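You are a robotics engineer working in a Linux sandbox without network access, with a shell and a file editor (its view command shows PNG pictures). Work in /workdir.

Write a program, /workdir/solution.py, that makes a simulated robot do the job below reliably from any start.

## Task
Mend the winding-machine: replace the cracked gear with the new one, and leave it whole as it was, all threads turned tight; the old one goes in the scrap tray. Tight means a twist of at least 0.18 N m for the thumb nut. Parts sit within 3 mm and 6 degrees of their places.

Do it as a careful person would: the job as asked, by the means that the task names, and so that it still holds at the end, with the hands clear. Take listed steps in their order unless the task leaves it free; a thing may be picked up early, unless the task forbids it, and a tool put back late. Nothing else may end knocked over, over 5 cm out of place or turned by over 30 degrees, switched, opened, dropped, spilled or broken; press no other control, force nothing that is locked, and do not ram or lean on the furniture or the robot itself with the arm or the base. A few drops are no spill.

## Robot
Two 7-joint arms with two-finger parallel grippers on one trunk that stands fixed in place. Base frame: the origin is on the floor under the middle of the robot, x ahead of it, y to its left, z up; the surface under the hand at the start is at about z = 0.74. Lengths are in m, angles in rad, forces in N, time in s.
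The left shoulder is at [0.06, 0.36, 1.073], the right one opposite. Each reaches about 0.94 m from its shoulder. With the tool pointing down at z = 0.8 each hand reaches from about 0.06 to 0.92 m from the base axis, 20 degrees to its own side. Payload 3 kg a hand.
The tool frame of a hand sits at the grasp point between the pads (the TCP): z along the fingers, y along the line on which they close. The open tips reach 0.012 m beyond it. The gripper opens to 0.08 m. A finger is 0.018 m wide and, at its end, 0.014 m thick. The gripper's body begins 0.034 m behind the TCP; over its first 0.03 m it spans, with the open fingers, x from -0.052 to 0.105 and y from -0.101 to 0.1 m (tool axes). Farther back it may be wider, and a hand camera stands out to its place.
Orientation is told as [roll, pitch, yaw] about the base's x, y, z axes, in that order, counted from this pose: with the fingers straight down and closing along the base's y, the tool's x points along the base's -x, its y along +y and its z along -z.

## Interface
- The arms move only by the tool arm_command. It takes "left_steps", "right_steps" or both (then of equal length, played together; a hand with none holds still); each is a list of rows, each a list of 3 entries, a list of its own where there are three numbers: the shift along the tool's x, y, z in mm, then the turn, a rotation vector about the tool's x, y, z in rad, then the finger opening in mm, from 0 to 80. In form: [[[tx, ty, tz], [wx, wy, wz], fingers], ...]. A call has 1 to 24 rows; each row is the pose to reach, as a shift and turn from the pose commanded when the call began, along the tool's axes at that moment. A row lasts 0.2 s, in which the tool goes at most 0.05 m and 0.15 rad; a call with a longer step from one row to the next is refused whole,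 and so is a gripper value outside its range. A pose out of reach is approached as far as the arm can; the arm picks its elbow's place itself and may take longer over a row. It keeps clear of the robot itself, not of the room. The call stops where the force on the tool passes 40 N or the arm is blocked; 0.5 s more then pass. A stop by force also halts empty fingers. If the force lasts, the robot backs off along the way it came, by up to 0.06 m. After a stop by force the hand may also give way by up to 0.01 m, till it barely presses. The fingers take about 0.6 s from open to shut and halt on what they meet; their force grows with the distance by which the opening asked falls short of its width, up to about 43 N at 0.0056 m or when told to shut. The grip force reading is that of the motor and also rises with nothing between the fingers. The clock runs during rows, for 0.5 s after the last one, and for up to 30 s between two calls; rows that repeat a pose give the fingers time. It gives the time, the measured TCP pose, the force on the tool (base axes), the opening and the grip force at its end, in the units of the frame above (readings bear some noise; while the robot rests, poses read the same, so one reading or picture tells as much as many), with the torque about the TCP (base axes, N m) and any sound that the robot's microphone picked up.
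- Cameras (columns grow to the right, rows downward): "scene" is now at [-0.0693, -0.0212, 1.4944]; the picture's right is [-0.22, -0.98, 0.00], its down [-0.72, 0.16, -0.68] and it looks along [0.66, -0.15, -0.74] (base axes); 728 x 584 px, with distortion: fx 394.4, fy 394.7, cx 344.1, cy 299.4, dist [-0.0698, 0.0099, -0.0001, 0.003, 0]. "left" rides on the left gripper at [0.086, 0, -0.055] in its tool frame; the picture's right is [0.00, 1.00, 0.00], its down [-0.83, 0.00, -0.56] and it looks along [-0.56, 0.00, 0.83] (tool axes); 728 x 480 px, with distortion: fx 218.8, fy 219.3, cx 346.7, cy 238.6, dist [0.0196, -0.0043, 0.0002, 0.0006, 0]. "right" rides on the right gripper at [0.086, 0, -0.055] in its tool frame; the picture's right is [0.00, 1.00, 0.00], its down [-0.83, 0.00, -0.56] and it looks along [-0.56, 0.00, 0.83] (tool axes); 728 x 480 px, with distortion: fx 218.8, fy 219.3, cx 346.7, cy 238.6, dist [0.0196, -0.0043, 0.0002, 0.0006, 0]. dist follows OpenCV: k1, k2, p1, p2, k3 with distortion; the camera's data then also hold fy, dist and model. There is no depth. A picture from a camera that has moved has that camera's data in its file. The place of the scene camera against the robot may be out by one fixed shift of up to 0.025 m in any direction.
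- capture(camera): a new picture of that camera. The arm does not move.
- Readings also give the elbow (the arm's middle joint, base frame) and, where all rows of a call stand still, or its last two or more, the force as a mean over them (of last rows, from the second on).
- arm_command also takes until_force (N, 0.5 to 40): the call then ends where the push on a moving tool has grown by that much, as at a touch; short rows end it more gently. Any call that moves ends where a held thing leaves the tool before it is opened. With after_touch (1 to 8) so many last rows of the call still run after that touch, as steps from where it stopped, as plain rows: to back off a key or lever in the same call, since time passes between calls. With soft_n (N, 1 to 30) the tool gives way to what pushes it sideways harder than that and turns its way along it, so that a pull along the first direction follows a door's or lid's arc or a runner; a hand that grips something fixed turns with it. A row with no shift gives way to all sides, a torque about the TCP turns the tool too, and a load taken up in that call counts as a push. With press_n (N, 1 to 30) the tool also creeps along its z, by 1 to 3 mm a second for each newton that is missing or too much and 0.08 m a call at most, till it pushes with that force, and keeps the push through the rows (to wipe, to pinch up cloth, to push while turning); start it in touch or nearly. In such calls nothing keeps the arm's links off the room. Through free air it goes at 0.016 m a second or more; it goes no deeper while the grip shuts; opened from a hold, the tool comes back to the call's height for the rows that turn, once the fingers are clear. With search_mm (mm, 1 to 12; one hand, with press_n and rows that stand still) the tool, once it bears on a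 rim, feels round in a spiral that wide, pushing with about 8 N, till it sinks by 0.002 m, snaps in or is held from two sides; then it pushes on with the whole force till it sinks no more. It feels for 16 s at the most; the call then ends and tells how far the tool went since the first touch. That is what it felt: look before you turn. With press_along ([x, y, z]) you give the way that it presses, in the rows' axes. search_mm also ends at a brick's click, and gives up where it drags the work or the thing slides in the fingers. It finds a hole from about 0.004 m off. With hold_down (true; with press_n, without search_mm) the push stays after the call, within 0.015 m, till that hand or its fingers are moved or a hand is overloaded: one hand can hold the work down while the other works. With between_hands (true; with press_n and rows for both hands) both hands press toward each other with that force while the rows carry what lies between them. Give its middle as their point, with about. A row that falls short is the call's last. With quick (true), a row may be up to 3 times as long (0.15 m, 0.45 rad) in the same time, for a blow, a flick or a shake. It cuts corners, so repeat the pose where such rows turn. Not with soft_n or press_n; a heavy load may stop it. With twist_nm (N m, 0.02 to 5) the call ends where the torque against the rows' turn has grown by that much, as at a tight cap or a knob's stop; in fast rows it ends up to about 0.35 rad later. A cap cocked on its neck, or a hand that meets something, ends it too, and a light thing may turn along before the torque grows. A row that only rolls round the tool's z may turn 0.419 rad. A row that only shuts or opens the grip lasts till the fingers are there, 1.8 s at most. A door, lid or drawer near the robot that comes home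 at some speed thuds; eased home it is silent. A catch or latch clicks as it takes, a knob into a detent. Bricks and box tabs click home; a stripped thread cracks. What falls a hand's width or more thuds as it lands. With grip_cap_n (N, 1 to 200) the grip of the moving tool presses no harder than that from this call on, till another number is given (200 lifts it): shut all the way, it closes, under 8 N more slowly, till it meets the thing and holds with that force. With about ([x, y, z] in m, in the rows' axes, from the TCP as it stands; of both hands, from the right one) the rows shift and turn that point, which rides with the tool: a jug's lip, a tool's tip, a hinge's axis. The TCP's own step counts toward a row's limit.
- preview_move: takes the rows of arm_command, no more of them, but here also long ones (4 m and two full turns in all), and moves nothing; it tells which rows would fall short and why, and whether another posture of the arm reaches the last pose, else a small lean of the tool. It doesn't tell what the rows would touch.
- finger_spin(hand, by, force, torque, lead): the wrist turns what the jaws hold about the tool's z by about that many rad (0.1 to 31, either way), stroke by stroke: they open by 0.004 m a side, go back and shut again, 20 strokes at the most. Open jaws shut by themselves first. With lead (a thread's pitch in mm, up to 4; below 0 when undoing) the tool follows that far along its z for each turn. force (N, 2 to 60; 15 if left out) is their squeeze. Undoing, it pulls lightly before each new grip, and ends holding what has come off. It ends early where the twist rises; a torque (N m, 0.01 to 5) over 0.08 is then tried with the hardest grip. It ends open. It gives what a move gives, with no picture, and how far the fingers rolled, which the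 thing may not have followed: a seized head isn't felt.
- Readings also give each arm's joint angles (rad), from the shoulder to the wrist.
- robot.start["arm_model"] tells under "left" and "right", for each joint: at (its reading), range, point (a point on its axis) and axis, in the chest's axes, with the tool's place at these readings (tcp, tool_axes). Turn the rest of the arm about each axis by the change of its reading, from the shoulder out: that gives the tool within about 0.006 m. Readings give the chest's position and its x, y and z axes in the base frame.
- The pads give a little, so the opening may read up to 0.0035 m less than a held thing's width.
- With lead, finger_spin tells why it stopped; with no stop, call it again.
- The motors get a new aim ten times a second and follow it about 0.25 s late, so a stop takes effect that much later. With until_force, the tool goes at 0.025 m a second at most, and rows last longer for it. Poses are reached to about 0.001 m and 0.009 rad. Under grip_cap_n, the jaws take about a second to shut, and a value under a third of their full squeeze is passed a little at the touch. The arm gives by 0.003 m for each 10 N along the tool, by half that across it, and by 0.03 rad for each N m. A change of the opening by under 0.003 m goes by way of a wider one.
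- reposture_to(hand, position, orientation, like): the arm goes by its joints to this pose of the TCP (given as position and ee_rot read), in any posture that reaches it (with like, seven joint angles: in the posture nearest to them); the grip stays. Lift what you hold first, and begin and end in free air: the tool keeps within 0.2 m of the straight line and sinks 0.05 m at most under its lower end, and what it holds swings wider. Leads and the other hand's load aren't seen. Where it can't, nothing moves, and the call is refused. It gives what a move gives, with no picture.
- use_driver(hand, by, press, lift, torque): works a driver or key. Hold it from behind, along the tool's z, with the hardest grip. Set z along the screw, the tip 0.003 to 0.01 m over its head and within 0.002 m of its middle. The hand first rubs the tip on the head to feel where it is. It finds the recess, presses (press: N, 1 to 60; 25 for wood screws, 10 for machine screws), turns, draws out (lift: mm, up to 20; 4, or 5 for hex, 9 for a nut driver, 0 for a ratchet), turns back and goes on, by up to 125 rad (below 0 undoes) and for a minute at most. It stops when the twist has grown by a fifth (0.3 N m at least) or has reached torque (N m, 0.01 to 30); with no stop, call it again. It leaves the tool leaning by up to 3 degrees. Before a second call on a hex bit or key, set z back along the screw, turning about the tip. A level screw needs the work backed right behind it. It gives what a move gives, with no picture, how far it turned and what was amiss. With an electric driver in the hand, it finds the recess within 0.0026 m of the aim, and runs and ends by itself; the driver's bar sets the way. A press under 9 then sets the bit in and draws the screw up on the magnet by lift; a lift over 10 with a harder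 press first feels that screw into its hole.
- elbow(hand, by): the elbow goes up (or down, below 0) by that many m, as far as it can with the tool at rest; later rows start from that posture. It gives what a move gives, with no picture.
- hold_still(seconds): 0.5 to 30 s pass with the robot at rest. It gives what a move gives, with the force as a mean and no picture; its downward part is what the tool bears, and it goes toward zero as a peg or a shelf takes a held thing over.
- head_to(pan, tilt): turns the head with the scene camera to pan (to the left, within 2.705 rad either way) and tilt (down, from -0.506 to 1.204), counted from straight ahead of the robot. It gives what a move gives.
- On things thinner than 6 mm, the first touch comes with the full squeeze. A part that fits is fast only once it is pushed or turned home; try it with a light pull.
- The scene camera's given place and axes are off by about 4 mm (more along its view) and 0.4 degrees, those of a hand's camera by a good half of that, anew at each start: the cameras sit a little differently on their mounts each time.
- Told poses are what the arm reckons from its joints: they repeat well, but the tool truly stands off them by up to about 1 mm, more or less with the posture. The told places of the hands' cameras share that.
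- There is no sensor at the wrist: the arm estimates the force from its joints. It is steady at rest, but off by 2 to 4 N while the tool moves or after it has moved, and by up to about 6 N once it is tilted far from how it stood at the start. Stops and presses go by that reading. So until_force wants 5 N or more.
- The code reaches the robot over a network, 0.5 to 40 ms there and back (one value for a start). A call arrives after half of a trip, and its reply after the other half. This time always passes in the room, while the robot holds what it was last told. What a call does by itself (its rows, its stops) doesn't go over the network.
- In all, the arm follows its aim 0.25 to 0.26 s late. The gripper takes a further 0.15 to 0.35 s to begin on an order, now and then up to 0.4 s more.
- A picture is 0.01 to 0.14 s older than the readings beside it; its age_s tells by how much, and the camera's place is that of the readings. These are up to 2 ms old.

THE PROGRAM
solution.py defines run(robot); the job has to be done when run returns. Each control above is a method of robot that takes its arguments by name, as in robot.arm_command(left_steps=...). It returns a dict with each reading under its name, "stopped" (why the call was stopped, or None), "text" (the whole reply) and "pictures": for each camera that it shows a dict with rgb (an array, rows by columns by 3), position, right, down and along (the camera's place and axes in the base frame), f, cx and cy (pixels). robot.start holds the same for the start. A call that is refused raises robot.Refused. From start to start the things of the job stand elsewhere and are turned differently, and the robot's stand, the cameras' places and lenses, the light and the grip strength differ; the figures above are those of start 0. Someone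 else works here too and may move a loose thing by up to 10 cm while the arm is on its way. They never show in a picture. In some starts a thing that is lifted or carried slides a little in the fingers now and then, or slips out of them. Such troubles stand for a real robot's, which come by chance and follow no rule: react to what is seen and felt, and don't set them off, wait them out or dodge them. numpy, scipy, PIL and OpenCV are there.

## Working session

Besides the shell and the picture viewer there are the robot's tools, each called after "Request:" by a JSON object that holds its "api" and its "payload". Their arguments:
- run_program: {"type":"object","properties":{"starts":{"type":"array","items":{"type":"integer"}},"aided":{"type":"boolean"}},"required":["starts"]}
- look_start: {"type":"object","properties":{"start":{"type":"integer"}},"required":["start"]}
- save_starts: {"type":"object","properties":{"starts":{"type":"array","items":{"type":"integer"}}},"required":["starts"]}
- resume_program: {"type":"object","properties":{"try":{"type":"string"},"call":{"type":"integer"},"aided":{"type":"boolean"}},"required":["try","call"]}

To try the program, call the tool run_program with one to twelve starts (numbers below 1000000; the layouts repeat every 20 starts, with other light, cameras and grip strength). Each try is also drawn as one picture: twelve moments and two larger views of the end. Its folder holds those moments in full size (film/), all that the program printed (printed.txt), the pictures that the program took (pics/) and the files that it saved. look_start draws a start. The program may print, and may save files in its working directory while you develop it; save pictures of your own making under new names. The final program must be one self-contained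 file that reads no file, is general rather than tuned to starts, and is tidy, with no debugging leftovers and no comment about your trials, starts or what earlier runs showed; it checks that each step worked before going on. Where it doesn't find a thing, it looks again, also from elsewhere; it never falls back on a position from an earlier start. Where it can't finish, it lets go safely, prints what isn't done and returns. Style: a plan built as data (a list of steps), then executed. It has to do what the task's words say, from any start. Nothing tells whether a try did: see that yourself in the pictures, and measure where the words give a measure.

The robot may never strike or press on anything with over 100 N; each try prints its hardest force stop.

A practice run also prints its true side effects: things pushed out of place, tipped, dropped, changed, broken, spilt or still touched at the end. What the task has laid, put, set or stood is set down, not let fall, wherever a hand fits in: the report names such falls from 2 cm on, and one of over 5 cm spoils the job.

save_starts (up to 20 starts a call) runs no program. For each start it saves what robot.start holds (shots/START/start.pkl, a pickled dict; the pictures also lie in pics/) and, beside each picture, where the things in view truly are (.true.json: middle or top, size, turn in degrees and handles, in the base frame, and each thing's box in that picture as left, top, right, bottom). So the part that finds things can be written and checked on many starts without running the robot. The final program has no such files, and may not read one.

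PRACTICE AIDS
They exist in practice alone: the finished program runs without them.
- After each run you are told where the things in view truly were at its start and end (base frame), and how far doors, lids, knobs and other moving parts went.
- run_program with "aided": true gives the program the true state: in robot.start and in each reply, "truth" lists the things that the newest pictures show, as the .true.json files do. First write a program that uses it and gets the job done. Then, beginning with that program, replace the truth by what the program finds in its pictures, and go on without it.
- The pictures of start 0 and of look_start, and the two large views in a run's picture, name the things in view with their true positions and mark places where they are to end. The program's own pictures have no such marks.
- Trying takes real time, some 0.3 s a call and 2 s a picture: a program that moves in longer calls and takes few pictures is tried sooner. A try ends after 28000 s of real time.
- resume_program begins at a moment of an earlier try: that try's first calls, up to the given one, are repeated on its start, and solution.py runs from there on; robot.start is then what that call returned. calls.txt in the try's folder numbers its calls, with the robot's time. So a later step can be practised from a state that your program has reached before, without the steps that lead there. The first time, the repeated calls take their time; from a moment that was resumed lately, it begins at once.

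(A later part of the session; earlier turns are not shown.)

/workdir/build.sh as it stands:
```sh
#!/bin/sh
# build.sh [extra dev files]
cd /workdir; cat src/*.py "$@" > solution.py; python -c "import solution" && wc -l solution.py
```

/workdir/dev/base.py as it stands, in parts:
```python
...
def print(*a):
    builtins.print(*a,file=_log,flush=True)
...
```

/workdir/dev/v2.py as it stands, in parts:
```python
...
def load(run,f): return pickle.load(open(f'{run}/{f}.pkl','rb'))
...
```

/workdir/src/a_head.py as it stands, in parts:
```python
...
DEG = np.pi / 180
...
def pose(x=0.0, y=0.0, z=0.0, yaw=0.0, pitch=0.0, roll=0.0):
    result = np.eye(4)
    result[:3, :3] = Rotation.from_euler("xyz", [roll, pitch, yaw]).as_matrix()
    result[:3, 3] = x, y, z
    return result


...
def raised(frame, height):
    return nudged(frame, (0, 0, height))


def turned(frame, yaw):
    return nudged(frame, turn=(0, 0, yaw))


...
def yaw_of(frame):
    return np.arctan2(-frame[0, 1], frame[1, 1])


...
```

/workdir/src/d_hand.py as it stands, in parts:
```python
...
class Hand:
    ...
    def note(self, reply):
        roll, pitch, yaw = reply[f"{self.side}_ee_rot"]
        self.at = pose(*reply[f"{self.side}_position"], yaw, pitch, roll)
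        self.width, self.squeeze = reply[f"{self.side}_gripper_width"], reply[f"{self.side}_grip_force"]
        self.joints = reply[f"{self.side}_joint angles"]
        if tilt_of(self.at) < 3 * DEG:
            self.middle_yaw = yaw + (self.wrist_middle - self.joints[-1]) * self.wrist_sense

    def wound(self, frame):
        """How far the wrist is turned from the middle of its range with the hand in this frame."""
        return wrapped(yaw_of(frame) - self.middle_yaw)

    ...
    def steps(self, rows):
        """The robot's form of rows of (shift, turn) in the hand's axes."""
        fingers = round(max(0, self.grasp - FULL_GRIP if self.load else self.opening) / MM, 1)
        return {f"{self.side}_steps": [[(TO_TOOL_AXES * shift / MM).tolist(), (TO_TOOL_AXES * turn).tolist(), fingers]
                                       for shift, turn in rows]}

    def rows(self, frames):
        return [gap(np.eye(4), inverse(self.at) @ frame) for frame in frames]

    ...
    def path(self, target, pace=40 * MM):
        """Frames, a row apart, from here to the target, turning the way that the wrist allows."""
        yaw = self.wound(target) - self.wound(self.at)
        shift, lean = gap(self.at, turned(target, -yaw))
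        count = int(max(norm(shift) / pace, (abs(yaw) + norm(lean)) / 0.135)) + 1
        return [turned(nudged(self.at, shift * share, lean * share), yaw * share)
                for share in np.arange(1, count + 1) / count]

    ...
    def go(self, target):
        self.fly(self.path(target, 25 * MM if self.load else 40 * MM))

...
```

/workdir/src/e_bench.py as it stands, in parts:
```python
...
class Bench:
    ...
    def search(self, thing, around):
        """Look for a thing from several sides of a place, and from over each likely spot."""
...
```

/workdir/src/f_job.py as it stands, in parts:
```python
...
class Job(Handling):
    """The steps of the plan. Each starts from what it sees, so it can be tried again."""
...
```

```bash
cd /workdir; python - <<'E'
import pickle,numpy as np
s=pickle.load(open('shots/0/start.pkl','rb'))
print(np.round(s['arm_model']['right']['range'],2))
E
awk '$1>919 && $1<934' runs/018_start140/log.txt | cut -c1-200; for d in runs/018_* runs/016_*; do python - $d <<'E'
import re,sys,numpy as np
Q=[]
for l in open(sys.argv[1]+'/log.txt'):
    m=re.search(r' \. r .* q \[([^\]]*)\]',l)
    if m: Q.append([float(x) for x in m.group(1).split()])
Q=np.array(Q); print(sys.argv[1],Q.min(0),Q.max(0))
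E
done
```

```text
[[-2.86  2.86]
 [-1.73  1.73]
 [-2.86  2.86]
 [ 0.1   3.04]
 [-2.86  2.86]
 [-0.58  3.12]
 [-3.65  2.08]]
 919.6        . r 11 [-16.9 -19.7  -0.3] -1.40 80.0  -> [ 488.8 -154.   865.5] [  0.   -0.1 154.8] w80.0 g0 f [-3.1  0.1  0.3] tz -0.04 q [ 1.2  0.2 -0.7  2.5  0.3  0.5 -2.5]  
 919.6        PIC 94 right
 919.6      FALLEN bridge 0.14 (468.5 -145.0 751.3 y90.1 t0.3) share 0.92 w 0.69 CERR [-0.5 -0.   0.3] truetilt 0 yaw -90.0
 919.6      STANDS bridge True (468.5 -145.0 751.2 y90.1 t0.1)
 929.1    . r 21 [125.8 -64.2 -35.3] 2.70 80.0  -> [ 630.2 -150.2  900.7] [ 0.1  0.1 -0.3] w80.0 g0 f [-2.8  2.1 -0.9] tz 0.0 q [ 1.3  0.7 -1.1  1.9  0.8  1.  -0.1]  
 929.1    PIC 95 right
 929.1    SIGHT winder (584.8 -149.9 751.0 y0.1 t0.3) moved [-0.2 -0.3  0.1] share 0.92 ERR [-0.2  0.1 -0. ] yaw 0.1 tilt 0
 929.1    > take_hold bridge
 932.2      . r 12 [161.5   4.5  61.2] -1.58 50.0  -> [ 468.2 -145.9  838.8] [-0.4  0.2 90.5] w50.0 g0 f [-0.1  1.6 -0.2] tz -0.07 q [ 1.4  0.3 -0.9  2.5  0.6  0.5 -1.5]  
 933.1      . r 2 [-1.1  0.  51.6] 0.01 50.0  -> [ 468.5 -144.2  787.6] [ 0.2  0.1 89.9] w50.0 g0 f [-1.5  2.2  0.4] tz -0.07 q [ 1.3  0.5 -0.7  2.4  0.8  0.4 -1.6]  
 933.1      PIC 96 right
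 933.1      SIGHT bridge (468.7 -144.8 751.1 y90.1 t0.1) moved [ 0.2  0.2 -0.1] share 1.00 ERR [-0.3  0.2  0.1] yaw 0.1 tilt 0
 933.1      SIGHT bridge (468.7 -144.8 751.1 y90.1 t0.1) moved [ 0.  0. -0.] share 0.99 ERR [-0.3  0.2  0.1] yaw 0.1 tilt 0
 933.1      SIGHT bridge (468.7 -144.8 751.1 y-89.9 t0.1) moved [ 0.  0. -0.] share 0.78 ERR [-0.3  0.2  0.1] yaw -179.9 tilt 0
 933.1      SETBACK the bridge leaves no room for the hand
 933.1  > free_hand
 933.9    . r 1 [-0.  0. -0.] 0.00 50.0  -> [ 468.5 -144.2  787.5] [ 0.1  0.1 89.9] w50.0 g0 f [-1.5  2.7  0.4] tz -0.1 q [ 1.3  0.5 -0.7  2.4  0.8  0.4 -1.6]  
runs/018_start140 [-0.6 -0.5 -2.5  1.  -0.9  0.1 -3.1] [1.9 1.2 0.9 2.8 1.1 1.3 1.6]
runs/018_start141 [-0.5 -0.5 -0.3  1.  -0.9  0.1 -3.1] [0.9 1.1 0.9 2.9 0.2 1.2 1.8]
runs/018_start142 [-0.6 -0.5 -0.3  1.  -0.9  0.1 -3.1] [0.7 1.1 0.9 2.8 0.3 1.2 1.6]
runs/018_start143 [-0.6 -0.5 -2.5  1.1 -0.8  0.2 -3.1] [1.9 1.  0.8 2.7 1.  1.1 1.4]
runs/018_start144 [-0.9 -1.2 -2.5  1.4 -1.7  0.1 -3.4] [2.7 1.1 1.5 3.  1.4 1.5 2.1]
runs/018_start145 [-0.6 -0.5 -0.6  1.5 -1.  -0.  -3.1] [0.8 0.8 1.  2.9 0.6 1.  1.6]
runs/018_start147 [-0.5 -0.6 -1.   1.  -0.7  0.3 -3.1] [1.4 1.  0.7 2.6 1.  1.2 1.5]
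runs/018_start149 [-0.4 -0.7 -1.2  1.  -0.9  0.1 -3.3] [1.6 1.1 0.8 2.7 0.8 1.2 2.1]
runs/018_start150 [-1.  -1.6 -2.5  1.1 -1.7  0.  -3.1] [2.9 1.3 1.8 3.  1.3 1.6 2.1]
runs/018_start153 [-0.3 -0.5 -2.2  1.  -0.7  0.3 -3.1] [1.7 1.6 0.7 2.6 1.6 1.6 2.1]
runs/018_start155 [-0.6 -0.5 -1.4  1.1 -0.8  0.2 -3.1] [1.8 1.2 0.8 2.7 1.1 1.2 1.4]
runs/018_start158 [-0.5 -0.6 -0.6  1.  -0.8  0.2 -3.1] [1.4 1.  0.8 2.7 0.5 1.2 2.1]
runs/016_start120 [-0.6 -0.6 -0.2  1.  -1.   0.2 -3.1] [0.7 1.1 0.9 2.8 0.2 1.2 1.6]
runs/016_start121 [-0.6 -0.6 -0.2  1.  -0.9  0.1 -3.1] [0.8 1.1 0.9 2.9 0.2 1.2 1.8]
runs/016_start122 [-0.6 -0.6 -0.3  1.  -0.8  0.1 -3.1] [0.7 1.1 0.8 2.8 0.3 1.2 1.6]
runs/016_start123 [-0.7 -0.6 -0.3  1.1 -0.8  0.2 -3.1] [0.6 1.  0.8 2.7 0.3 1.1 1.5]
runs/016_start125 [-0.6 -0.6 -0.3  1.4 -0.9  0.  -3.1] [0.7 0.8 0.9 3.  0.3 1.1 1.5]
runs/016_start19 [-0.8 -0.7 -0.2  1.  -1.2  0.3 -3.6] [0.6 1.1 1.2 2.7 0.4 1.2 1.6]
runs/016_start26 [-0.5 -0.6 -0.2  1.5 -1.   0.3 -3.1] [0.7 1.1 0.9 2.7 0.2 1.1 1.7]
runs/016_start32 [-0.5 -0.6 -0.3  1.  -0.8  0.2 -3.1] [0.7 1.  0.9 2.7 0.3 1.2 1.5]
runs/016_start34 [-0.7 -0.6 -0.2  1.  -1.   0.3 -3.1] [0.9 1.1 1.  2.7 0.2 1.2 1.5]
runs/016_start37 [-0.5 -0.6 -0.3  1.  -0.8  0.3 -3.1] [0.6 1.  0.8 2.7 0.3 1.2 1.5]
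runs/016_start51 [-0.6 -0.6 -0.3  1.2 -0.9  0.1 -3.1] [0.8 1.  0.9 2.9 0.3 1.1 2.1]
runs/016_start52 [-0.6 -0.8 -1.3  1.  -1.  -0.1 -3.1] [1.8 1.  1.1 2.7 1.  1.2 1.6]
```

```bash
cd /workdir; cat dev/t20.py; grep -h REPOSTURE runs/01[678]_*/log.txt | cut -c1-120 | head; grep -n 'Thing("' dev/old/src_016/e_bench.py; python - <<'E'
import json,glob,pickle
import numpy as np
for k in range(20):
    T={}
    for f in glob.glob(f'shots/{k}/**/*.true.json',recursive=True):
        j=json.load(open(f)); j=j['things'] if isinstance(j,dict) else j
        for t in j:
            if 'centre' in t: T[t['name']]=np.array(t['centre'][:2])*1000
    s=pickle.load(open(f'shots/{k}/start.pkl','rb'))
    w=T['winder base']; print(k,w,T['gear']-w, s['right_joint angles'], s['chest position'])
E
```

```text
exec(open('dev/v4.py').read())
import time
Hand.can_go=lambda s,t: not -135<yaw_of(t)/DEG<-70
for r in ('017_start135','017_start130'):
    v=P(r,8); b=B(v); h=b.hand
    for n in ('cone','cap','crank','first nut','second nut','bridge'): b.things[n].frame=b.seat(b.things[n])@pose(pitch=b.things[n].kind.lean)
    for n in ('cone','cap','crank','first nut','second nut','bridge'):
        p=b.things[n]; st=b.stance(p); h.load,h.hold,h.opening,h.grasp=p,inverse(st)@p.frame,p.kind.opening,p.kind.width
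        t=time.time(); e=b.berth(); p.frame=e@h.hold; h.load=None
        print(n,np.round(gap(b.winder.frame,p.frame)[0]*1000),'yaw %.0f -> %.0f, again %.0f'%(yaw_of(st)/DEG,yaw_of(e)/DEG,yaw_of(b.stance(p))/DEG),'%.1fs'%(time.time()-t))
 557.5      REPOSTURE [-0.178, -0.538, -0.363, 2.625, -0.216, 1.035, -0.382] [-0.134, -0.548, -0.405, 2.627, -0.241, 1.0
1113.3      REPOSTURE [-0.178, -0.539, -0.365, 2.627, -0.213, 1.033, -0.382] [-0.138, -0.548, -0.401, 2.627, -0.239, 1.0
1026.8      REPOSTURE [-0.178, -0.541, -0.363, 2.628, -0.215, 1.031, -0.386] [-0.154, -0.545, -0.387, 2.627, -0.229, 1.0
39:            Thing("winder", WINDER),
40:            Thing("scrap tray", TRAY),
41:            Thing("pinion", PINION, on_winder(PINION_Y, 18)),
42:            Thing("cracked gear", CRACKED_GEAR, on_winder(AXLE_Y, 18), (0, 192)),
43:            Thing("new gear", NEW_GEAR, on_winder(AXLE_Y, 18), (0, -220)),
44:            Thing("bridge", BRIDGE, on_winder(0, 32, 90 * DEG), (-172, 0)),
45:            Thing("first nut", NUT, on_winder(-STUD_Y, 40), (-100, -40)),
46:            Thing("second nut", NUT, on_winder(STUD_Y, 40), (-100, 85)),
47:            Thing("crank", CRANK, on_winder(AXLE_Y, 42), (-100, 140)),
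48:            Thing("cap", CAP, on_winder(AXLE_Y, 54), (-100, 22)),
49:            Thing("cone", CONE, on_winder(PINION_Y, 42), (-135, -165)))}
0 [ 585. -150.] [   1. -333.] [0.079, 0.033, -0.005, 2.192, 0.0, 0.915, 0.075] [-0.0, 0.0, 1.073]
1 [ 535. -100.] [ -54. -246.] [0.105, -0.211, 0.115, 2.505, 0.031, 0.846, 0.197] [-0.0, -0.0001, 1.073]
2 [ 585. -150.] [ -28. -281.] [0.026, -0.286, 0.082, 2.548, 0.03, 0.878, 0.087] [0.0, -0.0001, 1.0731]
3 [ 635. -250.] [   4. -321.] [-0.012, -0.384, 0.012, 2.587, 0.007, 0.941, -0.005] [-0.0, -0.0001, 1.073]
4 [ 485. -150.] [ -44. -222.] [0.089, -0.332, 0.082, 2.368, 0.03, 1.107, 0.155] [-0.0002, 0.0001, 1.0728]
5 [ 535. -200.] [  54. -234.] [0.052, -0.499, 0.079, 2.655, 0.045, 0.986, 0.096] [0.0001, 0.0001, 1.073]
6 [635. -50.] [  57. -282.] [0.084, 0.161, 0.059, 2.053, -0.009, 0.929, 0.147] [-0.0001, -0.0001, 1.0733]
7 [ 685. -150.] [  86. -333.] [-0.01, -0.223, 0.009, 2.487, 0.002, 0.876, -0.003] [-0.0, -0.0, 1.073]
8 [ 635. -200.] [  53. -267.] [0.093, -0.421, 0.077, 2.665, 0.038, 0.895, 0.136] [-0.0, 0.0, 1.0728]
9 [585. -50.] [ -11. -274.] [0.129, 0.075, 0.089, 2.114, -0.009, 0.953, 0.222] [-0.0001, 0.0, 1.0728]
10 [ 485. -100.] [ -13. -268.] [0.096, -0.049, 0.024, 2.098, 0.0, 1.091, 0.12] [-0.0001, 0.0, 1.073]
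11 [ 535. -150.] [ -28. -270.] [-0.003, -0.456, 0.009, 2.459, 0.005, 1.138, 0.003] [0.0003, 0.0, 1.073]
12 [ 635. -150.] [  36. -305.] [0.002, -0.201, -0.012, 2.41, -0.003, 0.934, -0.009] [-0.0001, -0.0001, 1.0731]
13 [685. -50.] [  -3. -226.] [0.08, -0.122, 0.056, 2.206, 0.007, 1.054, 0.133] [0.0001, -0.0001, 1.073]
14 [ 685. -150.] [ -22. -295.] [-0.002, -0.206, -0.01, 2.396, -0.002, 0.951, -0.009] [0.0, 0.0, 1.073]
15 [ 635. -250.] [ -70. -211.] [-0.021, -0.677, -0.019, 2.623, -0.014, 1.197, -0.033] [0.0002, 0.0, 1.0731]
16 [ 585. -250.] [ -44. -304.] [-0.246, -0.408, 0.014, 2.623, 0.007, 0.923, -0.237] [0.0001, -0.0002, 1.0729]
17 [ 685. -150.] [  16. -306.] [0.03, -0.318, 0.084, 2.601, 0.035, 0.86, 0.084] [0.0, -0.0001, 1.073]
18 [ 635. -150.] [  16. -291.] [0.051, -0.065, 0.033, 2.281, 0.003, 0.927, 0.086] [0.0001, -0.0001, 1.0731]
19 [ 635. -150.] [ -39. -237.] [-0.04, -0.122, 0.012, 2.353, 0.002, 0.911, -0.028] [0.0, 0.0001, 1.0729]
```

```bash
cd /workdir; ls runs | grep -E 'start(4|104|10|130|150|144|5|105|125|145)$'; for d in $(ls -d runs/01[3-8]_start{4,104,10,130,150,144,5,105,125,145} 2>/dev/null); do python - $d <<'E'
import re,sys,numpy as np
print(sys.argv[1]); last=None;n=0
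for l in open(sys.argv[1]+'/log.txt'):
    m=re.search(r' \. r .*-> \[([^\]]*)\] \[([^\]]*)\].* q \[([^\]]*)\]',l)
    if m:
        p,e,q=[np.array([float(x) for x in g.split()]) for g in m.groups()]
        d=np.hypot(p[0]-60,p[1]+360)
        if d<345 and 'until_force\': 6' in l and n<4: print(l[:7],p,e[2],'d %.0f'%d,q,'40N' if 'limit at 40' in l else ''); n+=1
E
done
```

```text
009_start10
009_start4
009_start5
012_start10
012_start4
012_start5
014_start4
014_start5
015_start104
015_start105
016_start125
017_start130
018_start144
018_start145
018_start150
runs/014_start4
runs/014_start5
runs/015_start104
runs/015_start105
runs/016_start125
  55.7  [ 399.4 -365.2  807.8] -0.3 d 339 [ 0.2  0.1 -0.1  2.9  0.1  0.2 -0.1] 
 337.4  [ 363.1 -201.8  765. ] 89.4 d 342 [ 0.3  0.3  0.1  2.8 -0.4  0.  -0.8] 
 422.9  [ 363.7 -200.5  769. ] 89.9 d 343 [ 0.3  0.3  0.1  2.8 -0.4  0.  -0.8] 
runs/017_start130
  56.2  [ 348.  -266.1  807.8] 0.0 d 303 [ 0.5  0.  -0.1  3.   0.   0.1  0.3] 
runs/018_start144
  60.4  [ 350.2 -314.9  807.4] -0.5 d 294 [ 2.  -0.  -1.9  3.  -0.3  0.1  0.4] 40N
 209.4  [ 316.  -190.3  766.2] -0.4 d 307 [ 1.2  0.3 -0.3  2.8  1.2  0.1 -0.3] 
runs/018_start145
  54.7  [ 399.3 -365.2  808.7] 0.3 d 339 [ 0.1  0.1 -0.1  2.9  0.   0.2 -0. ] 
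 203.5  [ 367.3 -240.8  767. ] 0.1 d 330 [ 0.3  0.3  0.   2.9 -0.3  0.   0.6] 
runs/018_start150
  59.6  [ 348.5 -265.2  808.8] -0.2 d 304 [ 0.4  0.  -0.1  3.   0.1  0.1  0.3] 
 205.7  [ 317.  -141.2  765.7] -0.3 d 338 [ 0.6  0.3  0.   2.9 -0.2  0.   0.9] 
 590.4  [ 348.6 -416.8  789.6] 0.2 d 294 [ 2.1 -0.2 -2.5  2.9 -1.   0.1  0.5] 
```

```bash
cd /workdir; cat > dev/e9.py <<'E'

def run(robot):
    job = Job(robot); h = job.right
    job.left.go(job.left.rest)
    h.go(pose(.5, -.3, 1.0))
    def pv(target):
        frames = h.path(target); frames = frames[::-(len(frames) // 24 + 1)][::-1]
        print('wound', h.wound(h.at) / DEG, h.wound(target) / DEG, len(frames), robot.preview_move(**h.steps(h.rows(frames)))["text"][:700])
    for q, at, tg in (([1.3,.7,-.8,2.2,.9,.7,1.3], pose(.5651,-.1656,.794,-90.8*DEG), pose(.6848,-.150,.797,89.6*DEG)),):
        h.note(robot.reposture_to(hand='right', position=raised(at, .12)[:3,3].tolist(), orientation=[0,0,yaw_of(at)], like=q))
        h.go(at); print(h.joints); pv(tg); pv(raised(tg, .04)); pv(turned(tg, -1))
E
./build.sh dev/e9.py
```

```text
1640 solution.py
```

Request:
{"api": "run_program", "payload": {"starts": [147], "aided": true}}

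```text
start 147: the program ran to its end; ended at 9 s after 7 calls; force stops 0; side effects: none; picture: runs/019_start147/film.png
truly, at the start (base frame, m): pinion middle [0.685, -0.193, 0.786], turned -75.0 degrees; gear middle [0.771, -0.483, 0.768], turned -104.0 degrees; gear bridge middle [0.685, -0.15, 0.787], turned -90.0 degrees; crank middle [0.671, -0.112, 0.813], turned 150.0 degrees; winding cone middle [0.685, -0.193, 0.834], turned -75.0 degrees; axle cap middle [0.685, -0.12, 0.811], turned -90.0 degrees; thumb nut middle [0.685, -0.05, 0.799], turned -90.0 degrees; thumb nut middle [0.685, -0.25, 0.799], turned -90.0 degrees; cracked gear middle [0.688, -0.12, 0.786], turned -90.0 degrees; scrap tray top [0.71, 0.185, 0.755], turned -90.0 degrees; scrap tray middle [0.71, 0.185, 0.761], turned -90.0 degrees; project board middle [0.645, -0.15, 0.745], turned -90.0 degrees; winder base middle [0.685, -0.15, 0.782], turned -90.0 degrees; winder leaflet middle [0.939, -0.051, 0.873], turned -93.0 degrees
truly, at the end (base frame, m): pinion middle [0.685, -0.193, 0.786], turned -75.0 degrees; gear middle [0.771, -0.483, 0.768], turned -104.0 degrees; gear bridge middle [0.685, -0.15, 0.787], turned -90.0 degrees; crank middle [0.671, -0.112, 0.813], turned 150.0 degrees; winding cone middle [0.685, -0.193, 0.834], turned -75.0 degrees; axle cap middle [0.685, -0.12, 0.811], turned -90.0 degrees; thumb nut middle [0.685, -0.05, 0.799], turned -90.0 degrees; thumb nut middle [0.685, -0.25, 0.799], turned -90.0 degrees; cracked gear middle [0.688, -0.12, 0.786], turned -90.0 degrees; scrap tray top [0.71, 0.185, 0.755], turned -90.0 degrees; project board middle [0.645, -0.15, 0.745], turned -90.0 degrees; winder base middle [0.685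, -0.15, 0.782], turned -90.0 degrees; scrap tray middle [0.71, 0.185, 0.761], turned -90.0 degrees; winder leaflet middle [0.939, -0.051, 0.873], turned -93.0 degrees
[1.211, 0.695, -0.792, 2.175, 0.878, 0.628, 1.368]
wound -123.38050241916933 57.204966263303255 12 right hand would fall short: row 12 (row 12: joint 7 at its end (1 is at the shoulder); short by 0.004 m and 2.304 rad; another posture of the arm reaches the last pose)
wound -123.38050241916933 57.204966263303255 12 right hand would fall short: row 12 (row 12: joint 7 at its end (1 is at the shoulder); short by 0.005 m and 2.304 rad; another posture of the arm reaches the last pose)
wound -123.38050241916933 -0.09081324977908903 16 every row is in reach
```

```bash
cd /workdir; for d in runs/01[2-8]_*; do [ -f $d/log.txt ] && python - $d <<'E'
import re,sys
L=open(sys.argv[1]+'/log.txt').read().split('\n'); held=0
for i,l in enumerate(L):
    if 'grip_cap_n' in l: held=float(l[:6])
    if 'SETBACK' in l and ('not in the fingers' in l or 'slid' in l or 'lost' in l):
        ctx=L[max(0,i-6):i]
        if any('X slip' in c for c in ctx): continue
        mv=[c for c in ctx if ' . ' in c]
        print(sys.argv[1][5:],l[:6],'after %.1f'%(float(l[:6])-held),l.split('SETBACK')[1][:32],'|',re.sub(' +',' ',mv[-1][7:])[:95] if mv else '')
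E
done
```

```text
012_start19  403.8 after 403.8  the bridge has slid in the fing |  . r 7 [ -0.8 -171.5 1.7] 0.00 0 -> [ 634.1 -150.3 835.5] [-0.4 -0.1 89.9] w35.4 f [-0.5 -1.2 -
012_start19  748.5 after 748.5  the cone has slid in the finger |  . r 2 [ 0.7 -1.2 27.1] 0.00 0 -> [ 633.2 -193.8 870.7] [-0.4 -0.5 -0.2] w29.7 f [-1. -1.9 -0.6
012_start19 1065.0 after 1065.0  the cone has slid in the finger |  . r 2 [-0.9 0. 26.2] -0.01 0 -> [ 633.1 -193.4 870.8] [-0.2 -0.1 0.1] w29.7 f [ 0.3 -2.2 -0.7]
012_start19 1092.6 after 1092.6  the cone has slid in the finger |  . r 2 [ 1.1 -1.3 26.9] 0.00 0 -> [ 633.6 -193.3 870.9] [-0.6 -0.1 -0.1] w29.7 f [-1.2 -2.2 -0.
012_start6  389.8 after 389.8  the new gear has slid in the fi |  . r 13 [111.6 298.5 1.9] -0.19 0 -> [634.7 -17.4 859.6] [-0.3 0.2 0.2] w13.3 f [ 0.5 0.3 -1.6]
013_start26  295.7 after 15.1  the second nut is not in the fi |  . r 9 [ 0.6 -1.1 20.2] 0.00 0 {'until_force': 6} -> [538.9 36. 788.8] [ 1.7 0.5 11.6] w0.0 g29
013_start32  331.4 after 5.0  the bridge is not in the finger |  . r 7 [ -0.2 173.1 -0.4] 0.00 0 -> [ 462.4 -150.7 837.3] [-0.4 0. 90.1] w0.0 g24 f [2.3 1.1 1.
013_start34  379.7 after 3.6  the cracked gear is not in the  |  . l 6 [-28.2 144.4 -0.7] 0.01 0 -> [712. 185. 819.3] [-0.4 -0.1 -0.1] w0.0 g25 f [ 0.4 -0.5 -0
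013_start35  364.5 after 11.7  the new gear has slid in the fi |  . r 24 [-0.1 0.1 47.9] 0.00 0 {'until_force': 7.0} -> [ 634.9 -219.6 813.3] [-0.3 0.3 0.2] w13
013_start37   96.3 after 3.3  the crank is not in the fingers |  . r 8 [ 9.9 -188.3 -1.6] 0.01 0 -> [ 675.2 -140.2 838.5] [ 0.1 0.1 -29.6] w0.0 g29 f [ 0.6 -0.
013_start52  100.1 after 5.3  the crank is not in the fingers |  . r 2 [-0.4 -0.8 41. ] -0.00 0 -> [ 534.5 -279. 795. ] [ -0.1 -0.6 -29.8] w0.0 g24 f [0.8 1.3 
013_start52  120.3 after 0.0  the crank is not in the fingers |  . r 1 [-0. -0. -0.] 0.00 0 {'grip_cap_n': 200.0} -> [ 533.9 -278.9 765.6] [ 0.2 -0.1 -31.2] w0
016_start120  745.4 after 5.3  the cone has slid in the finger |  . r 1 [0.1 0.1 2.7] -0.00 22.0 -> [ 584.9 -192.8 876.9] [ 0.2 0. -0.2] w28.5 g44 f [ 0.4 -0.3 
016_start125  414.5 after 4.5  the bridge has slid in the fing |  . r 13 [ -2.6 -171.1 -62.6] -0.01 28.0 -> [ 535.2 -201.2 841.4] [ 0.2 0. 89.5] w35.2 g40 f [ 1
016_start125  749.9 after 5.2  the cone has slid in the finger |  . r 1 [-0.1 -1.2 3.4] 0.00 22.0 -> [ 532.7 -243.5 876.2] [-0.1 0.5 -0.7] w26.6 g25 f [ 0. -0.3
016_start32   80.6 after 8.0  the cap is not in the fingers |  . r 2 [-0.3 -0.1 30.3] -0.00 9.2 -> [ 535.8 -127.3 782.7] [ 0. 0. -0.2] w17.3 g0 f [1.4 0.2 1.
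016_start34  355.9 after 8.0  the cracked gear is not in the  |  . r 12 [ 0. 160.8 26.2] -1.04 6.0 -> [685.3 40.8 839.8] [ 0.2 0.2 59.7] w5.2 g0 f [ 2.2 -0.7 0
016_start52  438.4 after 5.5  the bridge is not in the finger |  . r 13 [ 1.5 -170.9 -62.6] -0.00 28.0 -> [ 586.2 -151.3 835.2] [-0.2 0.2 89.8] w30.6 g0 f [1.7
016_start52  494.5 after 0.0  the bridge is not in the finger |  . r 1 [ 0. 0. -0.] 0.00 28.0 {'grip_cap_n': 200.0} -> [ 515.1 -148.1 777.5] [-15.6 -0.1 92.8] 
016_start52  527.2 after 0.0  the bridge is not in the finger |  . r 1 [ 0. -0. -0.] 0.00 28.0 {'grip_cap_n': 200.0} -> [ 515.1 -147.4 777.4] [-15.1 0.4 93.3] 
016_start52  560.4 after 0.0  the bridge is not in the finger |  . r 1 [ 0. 0. -0.] -0.00 28.0 {'grip_cap_n': 200.0} -> [ 514.9 -146.6 777.4] [-15.6 0.2 93.4] 
016_start52  595.8 after 0.0  the bridge is not in the finger |  . r 1 [-0. 0. -0.] -0.00 28.0 {'grip_cap_n': 200.0} -> [ 513.5 -146.6 777. ] [-14.4 0. 93.2] w
016_start52  630.8 after 0.0  the bridge is not in the finger |  . r 1 [-0. 0. -0.] -0.00 28.0 {'grip_cap_n': 200.0} -> [ 512.8 -147.4 777. ] [-14.6 -0.3 93. ]
017_start128  565.9 after 7.1  the new gear is not in the fing |  . r 11 [ 88.2 -121.5 50.7] 0.25 7.0 -> [ 648. -389.3 841. ] [0.6 2.2 2.5] w7.3 g0 f [ 1.9 -0.8
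017_start130 1091.6 after 7.1  the bridge is not in the finger |  . r 17 [ 0.1 0.1 25.1] 0.00 28.0 {'until_force': 6} -> [ 312.4 -101.4 770.5] [-0.2 0. 89.2] w2
017_start131  422.2 after 6.6  the bridge is not in the finger |  . r 17 [ 0.5 -0.6 24.8] 0.00 28.0 {'until_force': 6} -> [ 363.1 -149.2 775.4] [-0.2 0. 90. ] w
017_start133  364.2 after 10.3  the first nut is not in the fin |  . r 2 [-39.2 0.1 27.7] 0.00 17.2 -> [581.7 -91.6 780.5] [ -0.6 54.2 169.9] w17.4 g0 f [-1.2 1.
017_start133  844.6 after 4.7  the bridge is not in the finger |  . r 13 [ -4.2 -171.7 -62.8] 0.00 28.0 -> [579.5 -51.8 805.2] [-0.2 0.3 89.7] w27.8 g0 f [ 0.3 
017_start133  998.8 after 0.0  the first nut is not in the fin |  . r 1 [-0. 0. -0.] -0.00 17.2 {'grip_cap_n': 38.0} -> [ 684.2 -154. 812.6] [ 0.8 0.4 -170.5] w
017_start133 1673.9 after 5.8  the cone has slid in the finger |  . r 1 [0.1 0. 2.7] 0.00 22.0 -> [683.1 -91.7 876.2] [ 0. 0.1 -0.3] w27.1 g19 f [0.8 1.4 2.6] t
017_start135  725.2 after 5.8  the new gear is not in the fing |  . r 18 [-46.6 247.2 -55.2] 0.17 6.0 -> [ 634.9 -381.7 857.6] [-0.1 0. 7.3] w5.5 g0 f [-0.3 2. 
017_start137  779.4 after 5.6  the bridge is not in the finger |  . r 13 [ 1.6 -169.1 -64.2] 0.02 28.0 -> [ 639.6 -151.1 838.2] [ 0.2 0.3 89.9] w27.7 g0 f [-0.2
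017_start138  402.0 after 7.4  the cracked gear is not in the  |  . l 21 [-27.5 304.7 41.6] 0.01 6.0 -> [644.8 -9.3 855. ] [0.1 0.4 0.4] w5.1 g0 f [-0.8 0.7 -0.
017_start139  382.4 after 12.0  the second nut is not in the fi |  . r 22 [-79.4 -65.4 39.4] 2.94 17.2 -> [535.6 -67.2 793.4] [ 0. -0.1 59.7] w16.2 g0 f [-0.2 0.
017_start139  488.6 after 4.4  the bridge is not in the finger |  . r 12 [ 0. 0.1 -44.4] 0.00 28.0 {'until_force': 7.0} -> [ 636.3 -149.9 842.8] [ 0.1 0. 89.7] 
017_start139  820.4 after 1.5  the bridge is not in the finger |  . r 1 [-0. 0. -0.] -0.00 28.0 {'grip_cap_n': 200.0} -> [ 511.5 -151.7 764.3] [ 0.1 -5.7 89.8] 
017_start139  857.4 after 1.5  the bridge is not in the finger |  . r 1 [-0. 0. -0.] 0.00 28.0 {'grip_cap_n': 200.0} -> [ 512.4 -151.2 764.8] [-0.1 -5.8 90.6] w
017_start139  929.6 after 1.5  the bridge is not in the finger |  . r 1 [-0. 0. -0.] -0.00 28.0 {'grip_cap_n': 200.0} -> [ 514.5 -151.9 765.1] [-0.2 -6.1 91.4] 
017_start139 1005.7 after 5.2  the bridge is not in the finger |  . r 4 [ 0.5 47.7 9. ] 0.01 28.0 -> [ 462.1 -151.2 783. ] [ 0.1 -0.1 89.8] w28.5 g0 f [-2. 0.3 
017_start139 1568.9 after 5.0  the cone is not in the fingers |  . r 13 [-134.2 124.2 -55.7] 0.01 22.0 -> [ 569.7 -250.8 873.3] [ 0. 0.2 -0.2] w21.7 g0 f [-0.3
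018_start144  398.1 after 5.5  the bridge is not in the finger |  . r 1 [ -1.3 -2. -18.5] 0.00 28.0 -> [ 434.2 -152.9 827.3] [-6.3 -3.9 89.3] w27.6 g0 f [ 0.3 -
018_start145  358.9 after 5.0  the cracked gear is not in the  |  . r 15 [ -0.1 -0.1 -59.2] 0.00 6.0 {'until_force': 7.0} -> [ 534.4 -170.1 859.7] [-0.1 -0.1 0.
018_start147 1246.7 after 3.6  the bridge is not in the finger |  . r 8 [ 0.1 0.1 -30. ] -0.00 28.0 {'until_force': 7.0} -> [ 573.9 -151.4 795.1] [ 0.2 0.2 90.2
018_start155  711.5 after 1.5  the cracked gear is not in the  |  . r 1 [-0. -0. -0.] 0.00 11.0 {'grip_cap_n': 200.0} -> [646.4 -85.7 791.1] [ 11.5 0. 118.9] w1
018_start158  514.0 after 5.0  the cracked gear is not in the  |  . r 15 [ -8.5 0.3 -57.9] 0.00 11.0 {'until_force': 7.0} -> [683.6 -93.8 851.8] [ 0.2 -8.3 -178
```

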